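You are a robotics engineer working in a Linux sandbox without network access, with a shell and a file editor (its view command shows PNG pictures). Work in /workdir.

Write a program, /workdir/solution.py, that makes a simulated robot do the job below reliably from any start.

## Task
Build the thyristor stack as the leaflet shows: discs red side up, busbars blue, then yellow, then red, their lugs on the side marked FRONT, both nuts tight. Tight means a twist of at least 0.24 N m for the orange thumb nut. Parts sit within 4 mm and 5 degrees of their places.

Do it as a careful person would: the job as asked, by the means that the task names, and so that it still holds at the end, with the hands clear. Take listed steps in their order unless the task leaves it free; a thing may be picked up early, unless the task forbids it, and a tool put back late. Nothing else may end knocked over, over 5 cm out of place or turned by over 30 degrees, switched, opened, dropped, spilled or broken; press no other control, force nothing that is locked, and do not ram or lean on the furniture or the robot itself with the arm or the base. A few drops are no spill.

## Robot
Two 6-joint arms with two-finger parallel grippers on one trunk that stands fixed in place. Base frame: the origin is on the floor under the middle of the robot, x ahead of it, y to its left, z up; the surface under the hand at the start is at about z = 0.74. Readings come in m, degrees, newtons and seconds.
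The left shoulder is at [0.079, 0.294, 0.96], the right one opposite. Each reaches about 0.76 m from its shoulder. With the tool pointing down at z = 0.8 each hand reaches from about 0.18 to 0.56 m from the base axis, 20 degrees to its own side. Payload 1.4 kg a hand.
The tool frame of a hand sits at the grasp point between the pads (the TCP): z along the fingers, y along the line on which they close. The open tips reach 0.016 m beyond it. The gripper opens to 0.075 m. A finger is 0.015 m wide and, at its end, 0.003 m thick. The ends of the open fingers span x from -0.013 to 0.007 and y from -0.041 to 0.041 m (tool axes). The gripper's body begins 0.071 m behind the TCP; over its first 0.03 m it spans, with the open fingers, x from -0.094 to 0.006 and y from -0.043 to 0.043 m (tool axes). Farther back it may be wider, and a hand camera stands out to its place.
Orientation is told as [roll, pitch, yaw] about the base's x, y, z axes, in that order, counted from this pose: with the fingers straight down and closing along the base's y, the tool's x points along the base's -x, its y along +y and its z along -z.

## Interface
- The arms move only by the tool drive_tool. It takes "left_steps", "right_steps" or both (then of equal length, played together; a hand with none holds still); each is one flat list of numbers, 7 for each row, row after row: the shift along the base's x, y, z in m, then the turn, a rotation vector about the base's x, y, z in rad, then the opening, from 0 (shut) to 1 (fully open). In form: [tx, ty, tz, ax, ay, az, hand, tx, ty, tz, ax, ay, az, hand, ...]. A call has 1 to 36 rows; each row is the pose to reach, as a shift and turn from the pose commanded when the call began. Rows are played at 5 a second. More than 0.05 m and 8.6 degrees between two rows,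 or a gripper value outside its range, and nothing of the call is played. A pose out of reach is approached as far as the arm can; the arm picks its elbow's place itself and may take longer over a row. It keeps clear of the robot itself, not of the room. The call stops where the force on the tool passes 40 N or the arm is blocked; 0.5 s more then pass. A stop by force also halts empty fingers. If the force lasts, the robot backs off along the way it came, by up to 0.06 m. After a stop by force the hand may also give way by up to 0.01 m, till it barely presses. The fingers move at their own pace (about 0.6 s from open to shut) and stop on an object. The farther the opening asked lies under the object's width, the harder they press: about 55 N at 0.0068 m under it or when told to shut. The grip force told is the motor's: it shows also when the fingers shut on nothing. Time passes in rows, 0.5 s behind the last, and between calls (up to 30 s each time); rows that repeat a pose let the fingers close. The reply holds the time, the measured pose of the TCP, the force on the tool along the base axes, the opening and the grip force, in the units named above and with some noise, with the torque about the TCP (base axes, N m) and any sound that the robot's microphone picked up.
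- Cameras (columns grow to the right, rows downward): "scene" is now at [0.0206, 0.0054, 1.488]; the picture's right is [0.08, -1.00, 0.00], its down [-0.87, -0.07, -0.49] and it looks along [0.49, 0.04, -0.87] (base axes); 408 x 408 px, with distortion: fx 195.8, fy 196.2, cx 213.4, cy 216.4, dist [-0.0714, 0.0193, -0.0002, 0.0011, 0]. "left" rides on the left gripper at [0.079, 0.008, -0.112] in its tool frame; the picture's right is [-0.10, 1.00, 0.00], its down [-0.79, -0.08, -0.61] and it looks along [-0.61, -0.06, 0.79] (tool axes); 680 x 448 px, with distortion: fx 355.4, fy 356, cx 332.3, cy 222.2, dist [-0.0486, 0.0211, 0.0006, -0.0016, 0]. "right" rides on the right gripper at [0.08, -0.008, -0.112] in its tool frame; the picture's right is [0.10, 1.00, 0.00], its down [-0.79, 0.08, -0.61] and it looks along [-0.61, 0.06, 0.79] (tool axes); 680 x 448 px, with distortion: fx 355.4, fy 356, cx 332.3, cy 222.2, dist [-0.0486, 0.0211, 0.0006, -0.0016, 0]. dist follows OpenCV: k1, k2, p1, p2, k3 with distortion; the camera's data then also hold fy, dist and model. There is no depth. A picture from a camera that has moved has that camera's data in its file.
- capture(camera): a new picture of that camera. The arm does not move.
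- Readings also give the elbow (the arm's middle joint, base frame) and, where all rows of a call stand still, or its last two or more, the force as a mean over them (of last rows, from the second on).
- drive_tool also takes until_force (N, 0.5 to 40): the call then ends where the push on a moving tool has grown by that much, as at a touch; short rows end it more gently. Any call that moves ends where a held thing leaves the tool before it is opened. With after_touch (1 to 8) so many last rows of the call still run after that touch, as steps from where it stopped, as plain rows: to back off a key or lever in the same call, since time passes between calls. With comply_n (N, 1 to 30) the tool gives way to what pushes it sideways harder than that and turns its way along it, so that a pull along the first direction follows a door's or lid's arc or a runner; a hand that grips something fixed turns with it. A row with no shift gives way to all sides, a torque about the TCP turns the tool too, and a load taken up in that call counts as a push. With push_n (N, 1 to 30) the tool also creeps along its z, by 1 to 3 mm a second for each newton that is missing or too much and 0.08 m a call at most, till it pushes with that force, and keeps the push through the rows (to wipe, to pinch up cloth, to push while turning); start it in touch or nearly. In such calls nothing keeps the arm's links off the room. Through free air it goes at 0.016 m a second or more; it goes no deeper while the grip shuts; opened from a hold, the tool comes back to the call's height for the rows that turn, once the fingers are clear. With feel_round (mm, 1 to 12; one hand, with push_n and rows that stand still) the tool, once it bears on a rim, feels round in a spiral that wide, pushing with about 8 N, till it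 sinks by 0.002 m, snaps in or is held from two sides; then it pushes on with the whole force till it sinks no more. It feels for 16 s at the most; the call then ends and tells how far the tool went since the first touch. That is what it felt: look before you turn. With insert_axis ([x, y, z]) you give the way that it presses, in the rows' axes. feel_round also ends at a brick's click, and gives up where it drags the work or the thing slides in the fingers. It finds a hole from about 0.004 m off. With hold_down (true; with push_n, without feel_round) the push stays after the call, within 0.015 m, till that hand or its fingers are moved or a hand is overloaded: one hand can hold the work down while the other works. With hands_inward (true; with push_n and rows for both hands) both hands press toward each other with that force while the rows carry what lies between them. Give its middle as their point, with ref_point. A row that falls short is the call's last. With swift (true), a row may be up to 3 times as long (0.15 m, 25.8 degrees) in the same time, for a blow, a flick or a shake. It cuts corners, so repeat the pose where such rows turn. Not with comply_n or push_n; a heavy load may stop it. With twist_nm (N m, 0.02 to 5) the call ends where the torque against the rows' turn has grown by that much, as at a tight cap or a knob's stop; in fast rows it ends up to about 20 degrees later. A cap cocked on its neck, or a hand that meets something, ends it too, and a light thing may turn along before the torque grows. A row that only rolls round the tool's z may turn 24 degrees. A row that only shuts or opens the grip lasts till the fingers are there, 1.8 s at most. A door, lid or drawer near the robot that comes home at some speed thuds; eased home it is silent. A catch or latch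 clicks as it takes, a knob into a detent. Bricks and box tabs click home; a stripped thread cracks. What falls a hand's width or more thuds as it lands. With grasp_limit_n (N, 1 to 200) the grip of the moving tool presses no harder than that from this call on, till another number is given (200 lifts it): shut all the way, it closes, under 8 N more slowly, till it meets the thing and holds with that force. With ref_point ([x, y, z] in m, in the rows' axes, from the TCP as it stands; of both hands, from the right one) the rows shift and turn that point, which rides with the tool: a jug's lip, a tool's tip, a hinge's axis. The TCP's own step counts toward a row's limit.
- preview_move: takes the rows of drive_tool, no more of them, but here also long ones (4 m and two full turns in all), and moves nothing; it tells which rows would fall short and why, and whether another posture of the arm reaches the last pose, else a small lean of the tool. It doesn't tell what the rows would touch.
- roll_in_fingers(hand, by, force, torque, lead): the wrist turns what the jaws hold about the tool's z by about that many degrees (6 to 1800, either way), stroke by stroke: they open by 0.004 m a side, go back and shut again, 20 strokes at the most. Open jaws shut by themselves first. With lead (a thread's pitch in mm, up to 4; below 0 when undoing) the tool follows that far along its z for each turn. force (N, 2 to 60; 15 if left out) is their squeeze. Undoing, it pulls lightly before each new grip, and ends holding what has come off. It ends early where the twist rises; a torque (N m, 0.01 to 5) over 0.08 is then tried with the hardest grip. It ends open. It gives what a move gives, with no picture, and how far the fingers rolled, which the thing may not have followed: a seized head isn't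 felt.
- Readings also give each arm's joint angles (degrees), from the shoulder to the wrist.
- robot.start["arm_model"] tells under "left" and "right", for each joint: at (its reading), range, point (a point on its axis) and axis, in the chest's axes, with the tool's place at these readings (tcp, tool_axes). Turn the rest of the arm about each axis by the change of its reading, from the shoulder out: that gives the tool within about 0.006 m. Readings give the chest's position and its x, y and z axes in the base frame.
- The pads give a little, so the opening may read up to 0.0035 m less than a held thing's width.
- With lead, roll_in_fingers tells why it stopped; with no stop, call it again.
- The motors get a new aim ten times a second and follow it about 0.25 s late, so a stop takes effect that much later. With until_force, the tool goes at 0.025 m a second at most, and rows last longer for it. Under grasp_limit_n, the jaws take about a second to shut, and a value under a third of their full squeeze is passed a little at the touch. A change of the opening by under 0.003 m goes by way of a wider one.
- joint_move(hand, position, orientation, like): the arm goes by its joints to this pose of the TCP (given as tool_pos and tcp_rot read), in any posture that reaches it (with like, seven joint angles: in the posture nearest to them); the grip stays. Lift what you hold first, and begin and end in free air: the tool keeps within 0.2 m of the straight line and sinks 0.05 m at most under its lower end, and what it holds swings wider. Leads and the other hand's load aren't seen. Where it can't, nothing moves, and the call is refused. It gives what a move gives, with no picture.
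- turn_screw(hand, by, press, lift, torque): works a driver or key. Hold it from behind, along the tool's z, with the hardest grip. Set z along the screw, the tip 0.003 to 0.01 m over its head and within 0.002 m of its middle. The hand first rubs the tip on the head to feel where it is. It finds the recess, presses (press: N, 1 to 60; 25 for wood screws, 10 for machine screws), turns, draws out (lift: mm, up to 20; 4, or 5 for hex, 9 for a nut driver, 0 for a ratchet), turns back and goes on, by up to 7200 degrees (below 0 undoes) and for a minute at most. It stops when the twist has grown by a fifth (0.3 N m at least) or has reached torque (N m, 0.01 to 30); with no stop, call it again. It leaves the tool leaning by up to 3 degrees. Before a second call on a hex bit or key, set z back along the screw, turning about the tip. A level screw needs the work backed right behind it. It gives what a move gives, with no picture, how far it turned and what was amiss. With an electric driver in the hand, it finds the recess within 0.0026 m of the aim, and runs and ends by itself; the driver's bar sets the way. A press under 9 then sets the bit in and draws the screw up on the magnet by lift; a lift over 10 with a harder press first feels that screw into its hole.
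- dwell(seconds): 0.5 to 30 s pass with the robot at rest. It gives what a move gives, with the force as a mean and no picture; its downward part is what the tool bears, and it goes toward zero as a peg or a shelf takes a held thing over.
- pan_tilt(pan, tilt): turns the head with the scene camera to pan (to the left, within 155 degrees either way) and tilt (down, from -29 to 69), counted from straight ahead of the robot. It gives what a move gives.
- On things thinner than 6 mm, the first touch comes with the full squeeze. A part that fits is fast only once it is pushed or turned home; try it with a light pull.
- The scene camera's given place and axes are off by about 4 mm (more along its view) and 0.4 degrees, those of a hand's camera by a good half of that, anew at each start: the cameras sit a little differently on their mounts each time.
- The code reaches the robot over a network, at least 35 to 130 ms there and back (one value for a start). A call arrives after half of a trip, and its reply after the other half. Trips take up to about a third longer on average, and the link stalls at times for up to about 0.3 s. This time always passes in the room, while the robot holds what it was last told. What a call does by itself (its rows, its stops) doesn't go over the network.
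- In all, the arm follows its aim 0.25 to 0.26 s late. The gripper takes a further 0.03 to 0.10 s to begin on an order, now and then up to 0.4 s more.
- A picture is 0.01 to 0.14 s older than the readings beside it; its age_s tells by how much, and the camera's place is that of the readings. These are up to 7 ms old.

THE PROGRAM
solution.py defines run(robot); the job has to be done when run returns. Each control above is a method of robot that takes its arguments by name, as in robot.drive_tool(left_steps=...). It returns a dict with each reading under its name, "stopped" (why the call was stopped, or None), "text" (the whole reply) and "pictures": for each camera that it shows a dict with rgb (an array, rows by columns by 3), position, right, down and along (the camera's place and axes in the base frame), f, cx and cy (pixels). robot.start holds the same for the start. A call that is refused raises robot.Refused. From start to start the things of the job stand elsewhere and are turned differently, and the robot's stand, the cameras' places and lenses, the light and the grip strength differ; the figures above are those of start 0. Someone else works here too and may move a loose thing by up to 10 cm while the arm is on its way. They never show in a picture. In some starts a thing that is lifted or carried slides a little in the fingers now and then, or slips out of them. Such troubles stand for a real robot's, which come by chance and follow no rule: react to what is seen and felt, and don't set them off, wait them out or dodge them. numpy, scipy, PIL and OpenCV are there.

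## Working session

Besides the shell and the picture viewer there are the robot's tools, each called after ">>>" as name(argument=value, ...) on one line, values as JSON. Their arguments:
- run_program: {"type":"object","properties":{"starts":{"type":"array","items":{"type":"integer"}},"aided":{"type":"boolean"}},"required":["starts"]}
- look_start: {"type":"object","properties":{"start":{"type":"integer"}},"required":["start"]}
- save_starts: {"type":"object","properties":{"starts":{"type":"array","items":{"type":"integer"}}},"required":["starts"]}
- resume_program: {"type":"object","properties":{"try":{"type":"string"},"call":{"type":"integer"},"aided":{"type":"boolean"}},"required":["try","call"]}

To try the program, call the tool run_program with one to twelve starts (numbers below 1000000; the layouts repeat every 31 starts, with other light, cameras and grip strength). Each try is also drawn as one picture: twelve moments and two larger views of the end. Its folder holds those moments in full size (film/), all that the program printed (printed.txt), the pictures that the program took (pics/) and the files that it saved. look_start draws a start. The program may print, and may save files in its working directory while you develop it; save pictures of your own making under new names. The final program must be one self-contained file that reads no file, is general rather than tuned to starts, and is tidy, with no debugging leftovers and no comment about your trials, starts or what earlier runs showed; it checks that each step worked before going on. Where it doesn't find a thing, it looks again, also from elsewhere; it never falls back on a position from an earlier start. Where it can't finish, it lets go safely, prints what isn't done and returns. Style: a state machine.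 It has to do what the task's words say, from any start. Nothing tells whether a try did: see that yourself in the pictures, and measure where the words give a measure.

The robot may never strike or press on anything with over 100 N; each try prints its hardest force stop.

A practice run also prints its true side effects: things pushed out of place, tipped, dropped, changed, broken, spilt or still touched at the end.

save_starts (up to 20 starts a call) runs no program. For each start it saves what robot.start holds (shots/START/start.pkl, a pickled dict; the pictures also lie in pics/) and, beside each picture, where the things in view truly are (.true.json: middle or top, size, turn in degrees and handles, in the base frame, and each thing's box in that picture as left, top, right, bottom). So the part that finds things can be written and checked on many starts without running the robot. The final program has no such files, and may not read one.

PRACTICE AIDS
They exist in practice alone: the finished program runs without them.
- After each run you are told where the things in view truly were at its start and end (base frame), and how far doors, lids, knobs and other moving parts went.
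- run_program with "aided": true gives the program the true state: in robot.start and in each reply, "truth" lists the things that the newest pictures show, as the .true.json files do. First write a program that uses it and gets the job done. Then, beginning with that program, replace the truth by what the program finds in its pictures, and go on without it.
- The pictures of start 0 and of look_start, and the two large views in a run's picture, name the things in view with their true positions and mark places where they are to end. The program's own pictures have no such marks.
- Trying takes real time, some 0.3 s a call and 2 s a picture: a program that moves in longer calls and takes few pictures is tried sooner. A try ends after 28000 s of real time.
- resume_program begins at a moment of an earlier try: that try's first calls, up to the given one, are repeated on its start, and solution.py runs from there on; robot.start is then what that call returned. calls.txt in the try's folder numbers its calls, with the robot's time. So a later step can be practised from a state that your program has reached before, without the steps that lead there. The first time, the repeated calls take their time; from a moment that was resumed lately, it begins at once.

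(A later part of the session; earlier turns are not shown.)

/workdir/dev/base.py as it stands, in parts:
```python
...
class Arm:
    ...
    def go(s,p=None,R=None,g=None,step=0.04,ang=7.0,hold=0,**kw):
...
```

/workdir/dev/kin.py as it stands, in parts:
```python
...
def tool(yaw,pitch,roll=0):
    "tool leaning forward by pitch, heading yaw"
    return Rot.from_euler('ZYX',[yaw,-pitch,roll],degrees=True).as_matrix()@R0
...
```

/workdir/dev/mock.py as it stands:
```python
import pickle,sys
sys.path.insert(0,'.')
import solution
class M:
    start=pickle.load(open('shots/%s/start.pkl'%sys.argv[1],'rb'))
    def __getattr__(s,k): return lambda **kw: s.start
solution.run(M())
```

>>> run_program(starts=[0], aided=true)

```text
start 0: the program ran to its end; ended at 20 s after 26 calls; force stops 0; side effects: none; picture: runs/005_start0/film.png
truly, at the start (base frame, m): brown insulator middle [0.5, 0.069, 0.749], turned -132.0 degrees; blue-tipped busbar middle [0.346, -0.058, 0.763], turned 152.0 degrees; cooling block middle [0.541, 0.25, 0.752], turned -158.0 degrees; disc thyristor middle [0.462, 0.17, 0.75], turned -149.0 degrees; yellow-tipped busbar middle [0.42, -0.149, 0.762], turned -125.0 degrees; cooling block middle [0.596, 0.146, 0.752], turned -142.0 degrees; disc thyristor middle [0.373, 0.094, 0.75], turned 146.0 degrees; red-tipped busbar middle [0.501, -0.207, 0.762], turned -125.0 degrees; cooling block middle [0.692, 0.11, 0.752], turned -137.0 degrees; brown insulator middle [0.427, 0.022, 0.749], turned 24.0 degrees; clamp bar middle [0.74, 0.024, 0.745], turned -149.0 degrees; orange thumb nut middle [0.677, -0.064, 0.75], turned 118.0 degrees; orange thumb nut middle [0.585, -0.144, 0.75], turned 67.0 degrees; busbar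 rest middle [0.434, -0.159, 0.745], turned -125.0 degrees; stack foot middle [0.544, -0.021, 0.834], turned -135.0 degrees
truly, at the end (base frame, m): brown insulator middle [0.5, 0.069, 0.749], turned -132.0 degrees; blue-tipped busbar middle [0.346, -0.058, 0.763], turned 152.0 degrees; cooling block middle [0.541, 0.25, 0.752], turned -158.0 degrees; disc thyristor middle [0.462, 0.17, 0.75], turned -149.0 degrees; yellow-tipped busbar middle [0.42, -0.149, 0.762], turned -125.0 degrees; cooling block middle [0.596, 0.146, 0.752], turned -142.0 degrees; disc thyristor middle [0.373, 0.094, 0.75], turned 146.0 degrees; red-tipped busbar middle [0.501, -0.207, 0.762], turned -125.0 degrees; cooling block middle [0.692, 0.11, 0.752], turned -137.0 degrees; brown insulator middle [0.427, 0.022, 0.749], turned 24.0 degrees; clamp bar middle [0.74, 0.024, 0.745], turned -149.0 degrees; orange thumb nut middle [0.677, -0.064, 0.75], turned 118.0 degrees; orange thumb nut middle [0.585, -0.144, 0.75], turned 67.0 degrees; stack foot middle [0.544, -0.021, 0.834], turned -135.0 degrees; busbar rest middle [0.434, -0.159, 0.745], turned -125.0 degrees; leaflet middle [0.747, -0.233, 0.873], turned -128.0 degrees
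left go [0.25 0.42 1.  ] [-0.3  0.3  0. ] -> [0.2487, 0.4203, 1.0] [0.0, 0.5, 0.2] [-2.3, -1.4, -1.5] 0.075 None t 2.0 real 1.3
right go [ 0.42 -0.2   1.  ] [ -0. -30. -10.] -> [0.4196, -0.1998, 0.9989] [-0.1, -29.7, -10.0] [1.5, 1.6, 0.3] 0.075 None t 3.5 real 1.1
right go [ 0.52 -0.17  1.02] [  0. -50. -25.] -> [0.518, -0.1712, 1.0203] [-0.4, -49.5, -24.4] [-2.2, -1.3, -0.9] 0.075 None t 4.9 real 1.0
right go [ 0.6  -0.29  1.04] [ -0. -60. -25.] -> [0.5986, -0.2912, 1.0399] [-0.1, -59.8, -25.4] [-4.5, -0.4, -1.7] 0.075 None t 6.3 real 1.0
right go [ 0.65 -0.22  1.04] [  0. -60. -15.] -> [0.6505, -0.2241, 1.0421] [0.3, -60.4, -15.8] [-6.5, -1.3, -2.7] 0.075 None t 7.6 real 1.2
right go [ 0.68 -0.17  1.04] [  0. -60.   0.] -> [0.6801, -0.1735, 1.0412] [0.6, -60.3, -0.8] [-6.8, -1.8, -2.7] 0.075 None t 8.8 real 1.0
right go [ 0.67 -0.17  0.96] [  0. -50.   0.] -> [0.6694, -0.1693, 0.9666] [-0.5, -50.9, 0.6] [3.6, 1.0, 1.2] 0.075 None t 10.2 real 1.0
right go [ 0.62 -0.22  0.96] [ -0. -50. -20.] -> [0.6204, -0.2179, 0.9583] [-0.2, -50.2, -19.4] [2.8, 2.0, 0.3] 0.075 None t 11.4 real 1.1
right go [ 0.57 -0.3   0.96] [  0. -50. -30.] -> [0.5695, -0.2987, 0.9578] [-0.7, -49.9, -29.1] [4.9, 0.7, -0.4] 0.075 None t 12.6 real 0.8
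right go [ 0.56 -0.29  0.87] [ -0. -45. -30.] -> [0.5595, -0.2912, 0.8737] [-0.2, -45.3, -29.7] [1.2, 0.6, 0.5] 0.075 None t 13.8 real 0.8
right go [ 0.6  -0.21  0.87] [ -0. -45. -15.] -> [0.6005, -0.2119, 0.8718] [0.5, -45.5, -15.8] [-4.2, -1.6, -0.6] 0.075 None t 15.0 real 0.9
right go [ 0.6  -0.21  1.  ] [ -0. -45. -15.] -> [0.5991, -0.2126, 0.993] [-0.3, -44.6, -15.1] [-1.8, -0.3, -1.6] 0.075 None t 16.4 real 1.4
right go [ 0.45 -0.1   1.  ] [  0. -30.  30.] -> [0.4517, -0.1005, 0.9975] [-0.2, -30.0, 29.6] [-3.5, -0.7, -1.9] 0.075 None t 18.5 real 1.3
right go [ 0.5  -0.05  0.99] [  0. -35.  40.] -> [0.4984, -0.0528, 0.9899] [0.2, -34.7, 39.4] [-3.3, -1.9, -1.4] 0.075 None t 19.5 real 0.7
```

```bash
cd /workdir; ls runs/005_start0/pics/*png; cat > dev/mont.py <<'E'
import sys,cv2,numpy as np,os
# mont.py out cols scale files...
out,cols,sc=sys.argv[1],int(sys.argv[2]),float(sys.argv[3])
ims=[]
for f in sys.argv[4:]:
    im=cv2.imread(f)
    if 'scene' not in f and 'film' not in f and 'dbg' not in f: im=im[::-1,::-1].copy()
    im=cv2.resize(im,None,fx=sc,fy=sc,interpolation=cv2.INTER_CUBIC if sc>1 else cv2.INTER_AREA)
    cv2.putText(im,os.path.basename(f)[:-4],(5,15),0,.5,(0,255,255),1)
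    ims.append(im)
H=max(i.shape[0] for i in ims);W=max(i.shape[1] for i in ims)
ims=[cv2.copyMakeBorder(i,0,H-i.shape[0],0,W-i.shape[1],0) for i in ims]
while len(ims)%cols: ims.append(ims[0]*0)
cv2.imwrite(out,np.vstack([np.hstack(ims[i:i+cols]) for i in range(0,len(ims),cols)]))
E
python3 dev/mont.py m.png 3 1 $(ls runs/005_start0/pics/*right.png | tail -n +2)
```

```text
runs/005_start0/pics/000_left.png
runs/005_start0/pics/000_right.png
runs/005_start0/pics/000_scene.png
runs/005_start0/pics/004_right.png
runs/005_start0/pics/007_right.png
runs/005_start0/pics/009_right.png
runs/005_start0/pics/011_right.png
runs/005_start0/pics/013_right.png
runs/005_start0/pics/016_right.png
runs/005_start0/pics/018_right.png
runs/005_start0/pics/020_right.png
runs/005_start0/pics/022_right.png
runs/005_start0/pics/025_right.png
runs/005_start0/pics/027_right.png
runs/005_start0/pics/029_right.png
```

View /workdir/m.png

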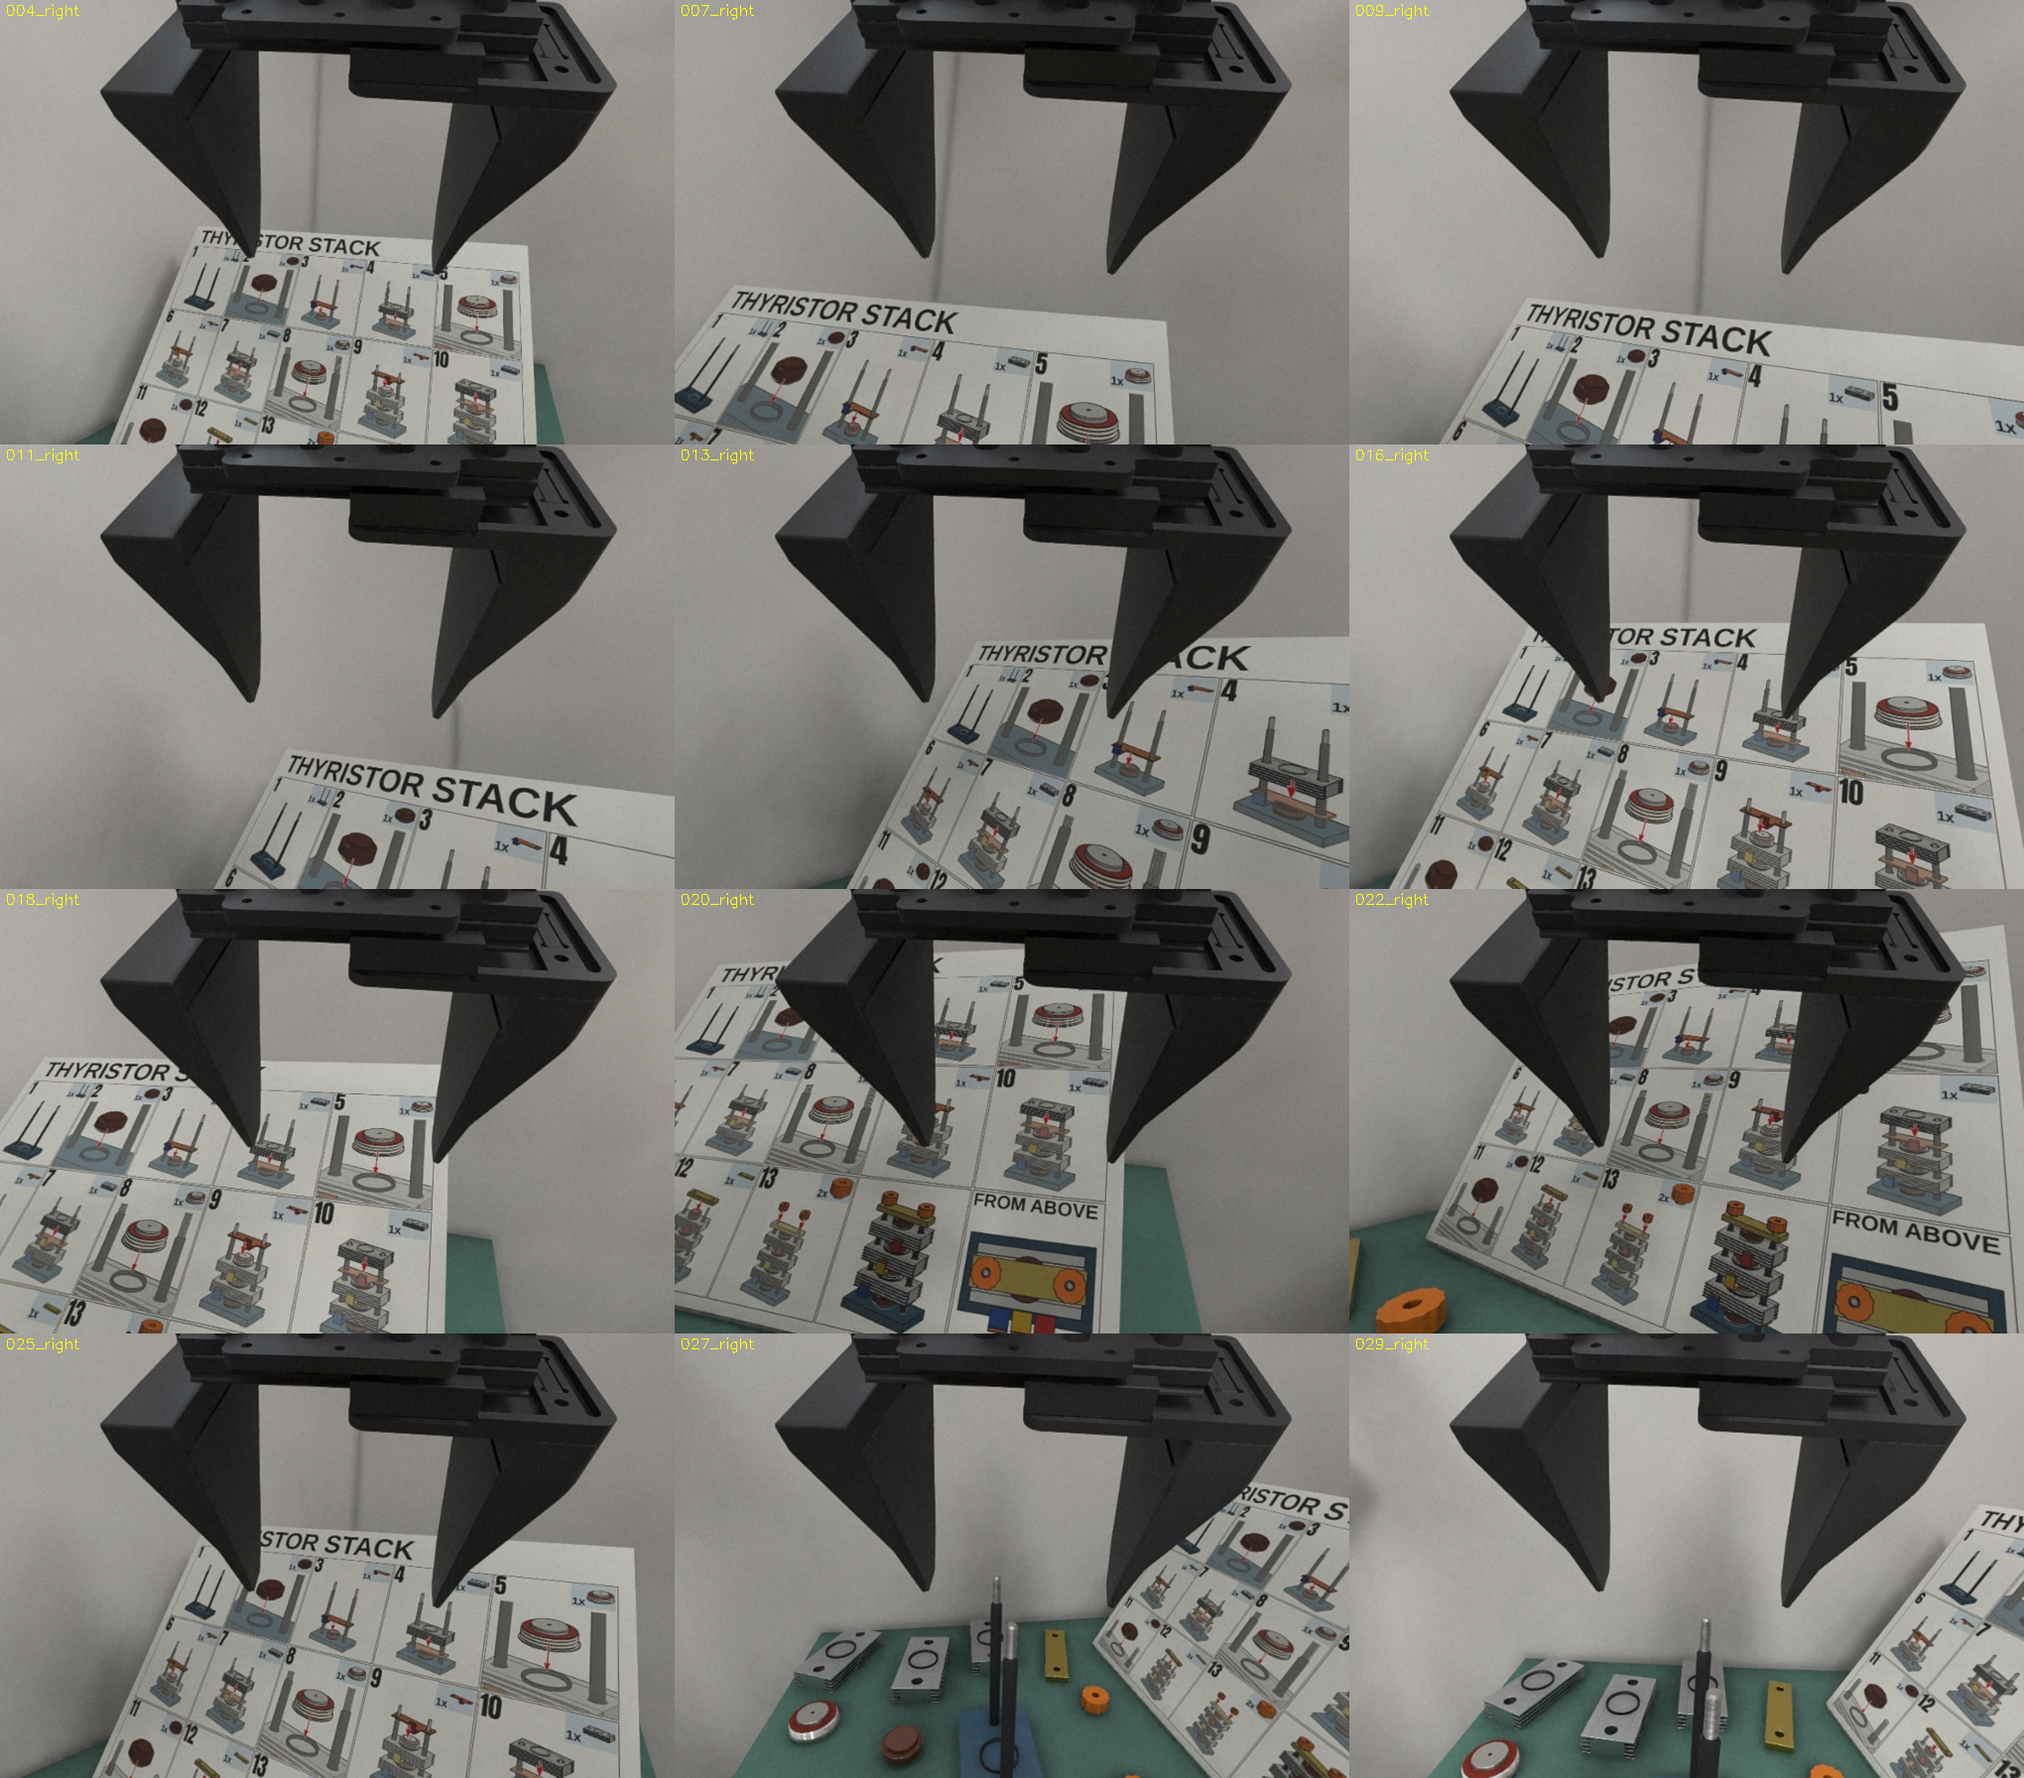

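```bash
cd /workdir; cat > dev/crop.py <<'E'
import sys,cv2,numpy as np
# crop.py out scale (file x0 y0 x1 y1)...   coordinates in the turned picture
out,sc=sys.argv[1],float(sys.argv[2]);a=sys.argv[3:]
ims=[]
for i in range(0,len(a),5):
    im=cv2.imread(a[i])
    if 'scene' not in a[i] and 'dbg' not in a[i]: im=im[::-1,::-1]
    x0,y0,x1,y1=map(int,a[i+1:i+5])
    ims.append(cv2.resize(im[y0:y1,x0:x1],None,fx=sc,fy=sc,interpolation=cv2.INTER_CUBIC))
H=max(i.shape[0] for i in ims)
cv2.imwrite(out,np.hstack([cv2.copyMakeBorder(i,0,H-i.shape[0],0,4,0) for i in ims]))
E
P=runs/005_start0/pics; python3 dev/crop.py m.png 3 $P/022_right.png 330 190 680 448 $P/013_right.png 400 220 680 448
python3 - <<'E'
import pickle,cv2,numpy as np
ims=[]
for s in (3,5,6,10,15,21):
    st=pickle.load(open(f'/workdir/shots/{s}/start.pkl','rb'))['pictures']
    ims.append(np.hstack([st[c]['rgb'][::-1,::-1,::-1][130:] for c in('left','right')]))
cv2.imwrite('/workdir/m2.png',np.vstack(ims))
E
```

```text
(no output)
```

View /workdir/m.png

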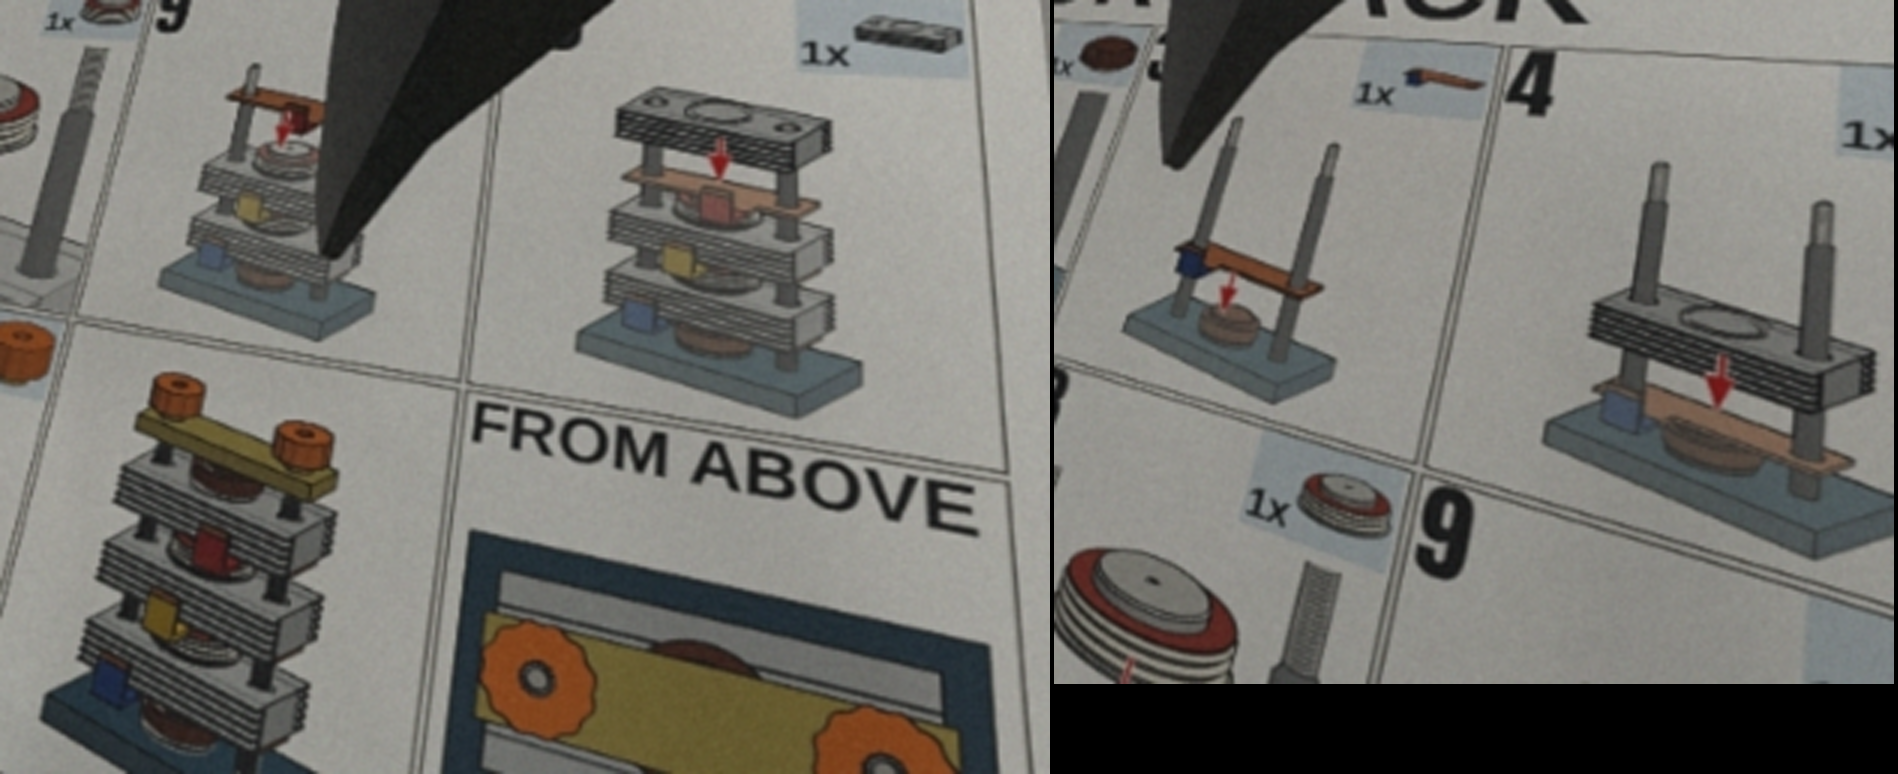

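View /workdir/m2.png

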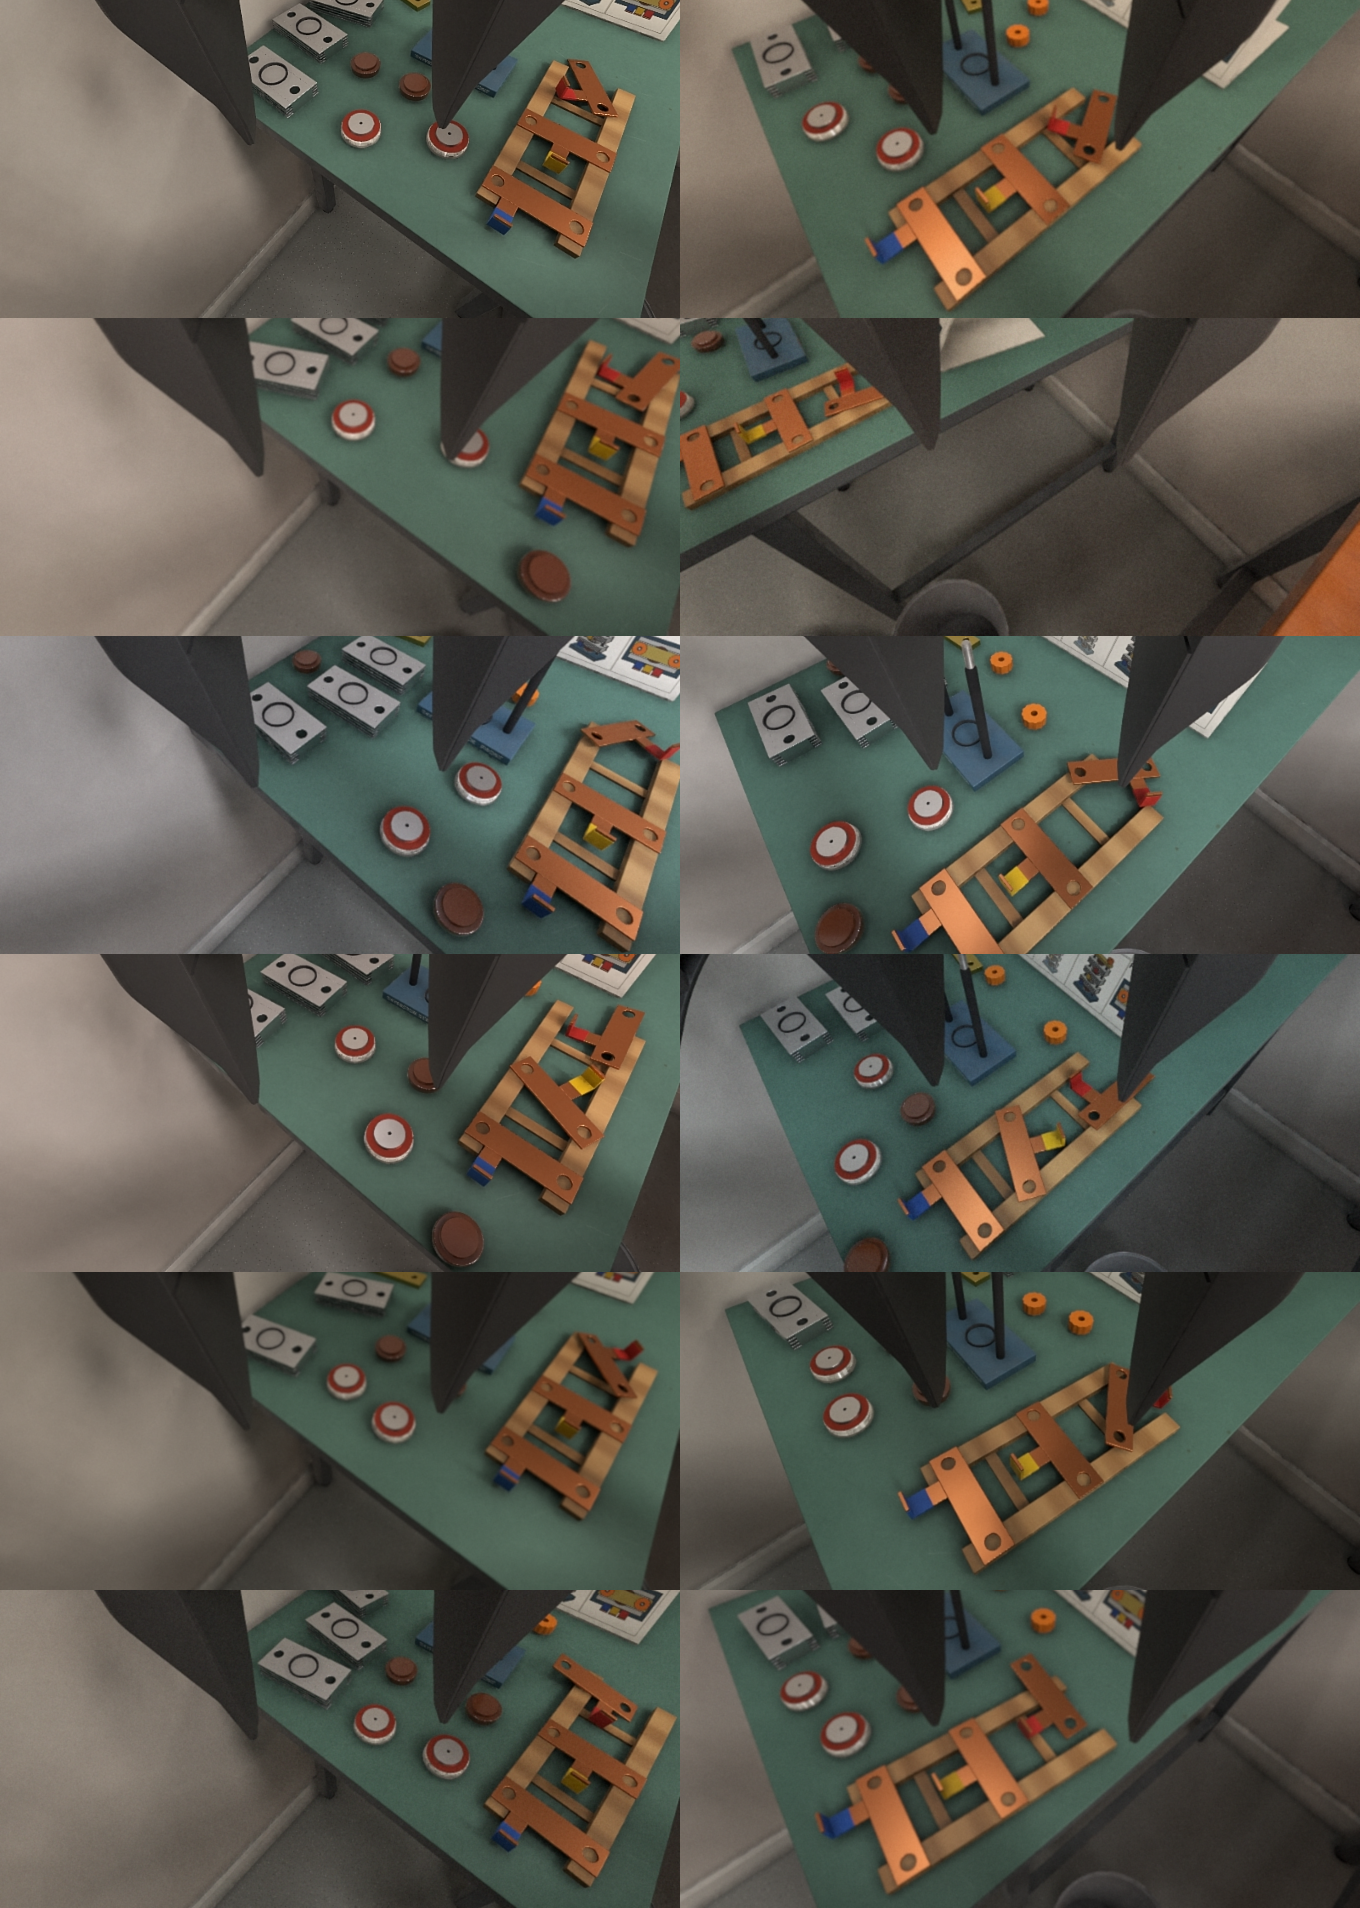

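```bash
cd /workdir; cat dev/kin.py dev/base.py > solution.py; cat >> solution.py <<'E'
def run(robot):
    L=Arm(robot,'left'); Rr=Arm(robot,'right')
    Rr.go([0.33,-0.16,0.95],tool(0,0))
    L.go([0.36,0.15,1.0],tool(-40,35))
    L.go([0.36,0.02,1.07],tool(-80,70))
    robot.capture(camera='left')
    for y,g in [(0,0),(-70,0),(-70,1),(90,1),(90,0),(140,0)]:
        Rr.go([0.33,-0.16,0.95],tool(y,0),g,hold=3)
        robot.capture(camera='left')
    Rr.go([0.33,-0.16,0.95],tool(60,0),1)
    Rr.go([0.33,-0.12,1.05],tool(60,50),1)
    robot.capture(camera='left')
    robot.capture(camera='right')
    Rr.go([0.33,-0.16,0.95],tool(30,20),1)
    Rr.go([0.28,-0.4,0.97],tool(0,0),1)
    L.go([0.36,0.15,1.0],tool(-40,35))
    for p,y,pi in [((0.46,0.07,0.84),-45,35),((0.48,0.045,0.80),-45,30),((0.46,0.07,0.86),-45,30),((0.46,0.07,0.93),-45,45),((0.56,0.2,0.82),-20,25),((0.64,0.12,0.82),-20,45),((0.44,0.12,0.82),-30,15),((0.40,-0.02,0.84),-45,15),((0.44,-0.11,0.84),-45,30)]:
        L.go(p,tool(y,pi))
        robot.capture(camera='left')
E
python3 dev/mock.py 0 | cut -c1-70 | grep -A1 miss
```

```text
(no output)
```

>>> run_program(starts=[0], aided=true)

```text
start 0: the program ran to its end; ended at 47 s after 41 calls; force stops 0; side effects: none; picture: runs/006_start0/film.png
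truly, at the start (base frame, m): brown insulator middle [0.5, 0.069, 0.749], turned -132.0 degrees; blue-tipped busbar middle [0.346, -0.058, 0.763], turned 152.0 degrees; cooling block middle [0.541, 0.25, 0.752], turned -158.0 degrees; disc thyristor middle [0.462, 0.17, 0.75], turned -149.0 degrees; yellow-tipped busbar middle [0.42, -0.149, 0.762], turned -125.0 degrees; cooling block middle [0.596, 0.146, 0.752], turned -142.0 degrees; disc thyristor middle [0.373, 0.094, 0.75], turned 146.0 degrees; red-tipped busbar middle [0.501, -0.207, 0.762], turned -125.0 degrees; cooling block middle [0.692, 0.11, 0.752], turned -137.0 degrees; brown insulator middle [0.427, 0.022, 0.749], turned 24.0 degrees; clamp bar middle [0.74, 0.024, 0.745], turned -149.0 degrees; orange thumb nut middle [0.677, -0.064, 0.75], turned 118.0 degrees; orange thumb nut middle [0.585, -0.144, 0.75], turned 67.0 degrees; busbar rest middle [0.434, -0.159, 0.745], turned -125.0 degrees; stack foot middle [0.544, -0.021, 0.834], turned -135.0 degrees
truly, at the end (base frame, m): brown insulator middle [0.5, 0.069, 0.749], turned -132.0 degrees; blue-tipped busbar middle [0.346, -0.058, 0.763], turned 152.0 degrees; yellow-tipped busbar middle [0.42, -0.149, 0.762], turned -125.0 degrees; cooling block middle [0.596, 0.146, 0.752], turned -142.0 degrees; disc thyristor middle [0.373, 0.094, 0.75], turned 146.0 degrees; red-tipped busbar middle [0.501, -0.207, 0.762], turned -125.0 degrees; cooling block middle [0.692, 0.11, 0.752], turned -137.0 degrees; brown insulator middle [0.427, 0.022, 0.749], turned 24.0 degrees; clamp bar middle [0.74, 0.024, 0.745], turned -149.0 degrees; orange thumb nut middle [0.677, -0.064, 0.75], turned 118.0 degrees; orange thumb nut middle [0.585, -0.144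, 0.75], turned 67.0 degrees; busbar rest middle [0.434, -0.159, 0.745], turned -125.0 degrees; stack foot middle [0.544, -0.021, 0.834], turned -135.0 degrees; leaflet middle [0.747, -0.233, 0.873], turned -128.0 degrees
truly, parts that move: printer power switch slides from 0 (shut) to 10 (open) mm: 0 at the start, 0 to 0 on the way, 0 at the end; print button slides from 0 (shut) to 2 (open) mm: -0 at the start, -0 to -0 on the way, -0 at the end
-0.2, -0.1, -69.5] [0.5, 0.0, 0.0] 0.0 None t 10.7 real 2.9
right go [ 0.33 -0.16  0.95] [  0.   0. -70.] -> [0.3297, -0.1596, 0.9494] [-0.3, -0.1, -69.7] [0.8, -1.0, 0.2] 0.075 None t 12.6 real 1.2
right go [ 0.33 -0.16  0.95] [ 0.  0. 90.] -> [0.3297, -0.1604, 0.9486] [0.2, 0.1, 89.8] [1.1, 0.2, 0.0] 0.075 None t 18.4 real 4.1
right go [ 0.33 -0.16  0.95] [ 0.  0. 90.] -> [0.3297, -0.1603, 0.9487] [0.2, 0.2, 90.0] [-0.3, 0.2, 0.6] 0.0 None t 20.4 real 1.2
right go [ 0.33 -0.16  0.95] [  0.   0. 140.] -> [0.3302, -0.1592, 0.9489] [0.3, 0.0, 140.0] [-0.1, 0.2, 0.2] 0.0 None t 23.2 real 2.4
right go [ 0.33 -0.16  0.95] [ 0.  0. 60.] -> [0.3291, -0.1601, 0.9503] [0.0, -0.1, 60.4] [-1.1, 0.3, -0.7] 0.075 None t 26.3 real 2.5
right go [ 0.33 -0.12  1.05] [  0. -50.  60.] -> [0.3302, -0.1202, 1.0502] [-0.4, -49.7, 60.5] [-0.4, -0.3, -0.6] 0.075 None t 28.4 real 2.3
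right go [ 0.33 -0.16  0.95] [  0. -20.  30.] -> [0.3293, -0.1604, 0.95] [0.0, -20.1, 30.2] [1.0, -0.8, -1.0] 0.075 None t 30.5 real 2.1
right go [ 0.28 -0.4   0.97] [0. 0. 0.] -> [0.2791, -0.3993, 0.9703] [0.0, -0.2, -0.3] [-2.8, 0.5, -2.0] 0.075 None t 32.5 real 2.0
left go [0.36 0.15 1.  ] [  0. -35. -40.] -> [0.3593, 0.1489, 0.9998] [0.0, -35.4, -40.4] [-1.2, -1.1, -0.2] 0.075 None t 34.8 real 2.1
left go [0.46 0.07 0.84] [  0. -35. -45.] -> [0.4593, 0.0728, 0.8407] [-0.2, -34.6, -44.3] [-4.6, 1.4, -0.6] 0.075 None t 36.5 real 1.3
left go [0.48  0.045 0.8  ] [  0. -30. -45.] -> [0.4798, 0.0454, 0.8019] [-0.1, -30.4, -45.0] [1.4, -0.1, -1.3] 0.075 None t 37.6 real 0.8
left go [0.46 0.07 0.86] [  0. -30. -45.] -> [0.4626, 0.0679, 0.8603] [0.3, -30.5, -45.0] [2.4, -1.4, 0.0] 0.075 None t 38.6 real 0.7
left go [0.46 0.07 0.93] [  0. -45. -45.] -> [0.46, 0.0694, 0.9283] [0.3, -44.8, -45.3] [3.1, -2.4, 0.1] 0.075 None t 39.9 real 0.9
left go [0.56 0.2  0.82] [  0. -25. -20.] -> [0.5588, 0.1998, 0.8215] [0.0, -24.9, -20.5] [-4.5, 0.8, 0.7] 0.075 None t 41.5 real 1.5
left go [0.64 0.12 0.82] [  0. -45. -20.] -> [0.6383, 0.1207, 0.8231] [-0.3, -45.1, -20.0] [-4.7, 0.8, 0.2] 0.075 None t 42.7 real 1.0
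left go [0.44 0.12 0.82] [ -0. -15. -30.] -> [0.4406, 0.1188, 0.8177] [-0.2, -15.0, -30.0] [1.4, -0.7, 0.0] 0.075 None t 44.3 real 1.4
left go [ 0.4  -0.02  0.84] [  0. -15. -45.] -> [0.3992, -0.0199, 0.8412] [0.0, -15.0, -45.0] [-5.5, 3.5, -0.2] 0.075 None t 45.7 real 0.9
left go [ 0.44 -0.11  0.84] [  0. -30. -45.] -> [0.4397, -0.1081, 0.841] [-0.1, -29.9, -45.1] [-4.3, 5.5, 0.2] 0.075 None t 47.0 real 0.8
```

```bash
cd /workdir; R=$(ls -d runs/*|tail -1); ls $R/pics/*png | tr '\n' ' '; python3 dev/mont.py m.png 3 1 $(ls $R/pics/*png | tail -n +4 | head -9);  python3 dev/mont.py m2.png 3 1 $(ls $R/pics/*png | tail -n 9)
```

```text
runs/006_start0/pics/000_left.png runs/006_start0/pics/000_right.png runs/006_start0/pics/000_scene.png runs/006_start0/pics/005_left.png runs/006_start0/pics/007_left.png runs/006_start0/pics/010_left.png runs/006_start0/pics/012_left.png runs/006_start0/pics/015_left.png runs/006_start0/pics/017_left.png runs/006_start0/pics/019_left.png runs/006_start0/pics/023_left.png runs/006_start0/pics/024_right.png runs/006_start0/pics/030_left.png runs/006_start0/pics/033_left.png runs/006_start0/pics/035_left.png runs/006_start0/pics/037_left.png runs/006_start0/pics/039_left.png runs/006_start0/pics/042_left.png runs/006_start0/pics/044_left.png runs/006_start0/pics/046_left.png runs/006_start0/pics/048_left.png 
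```

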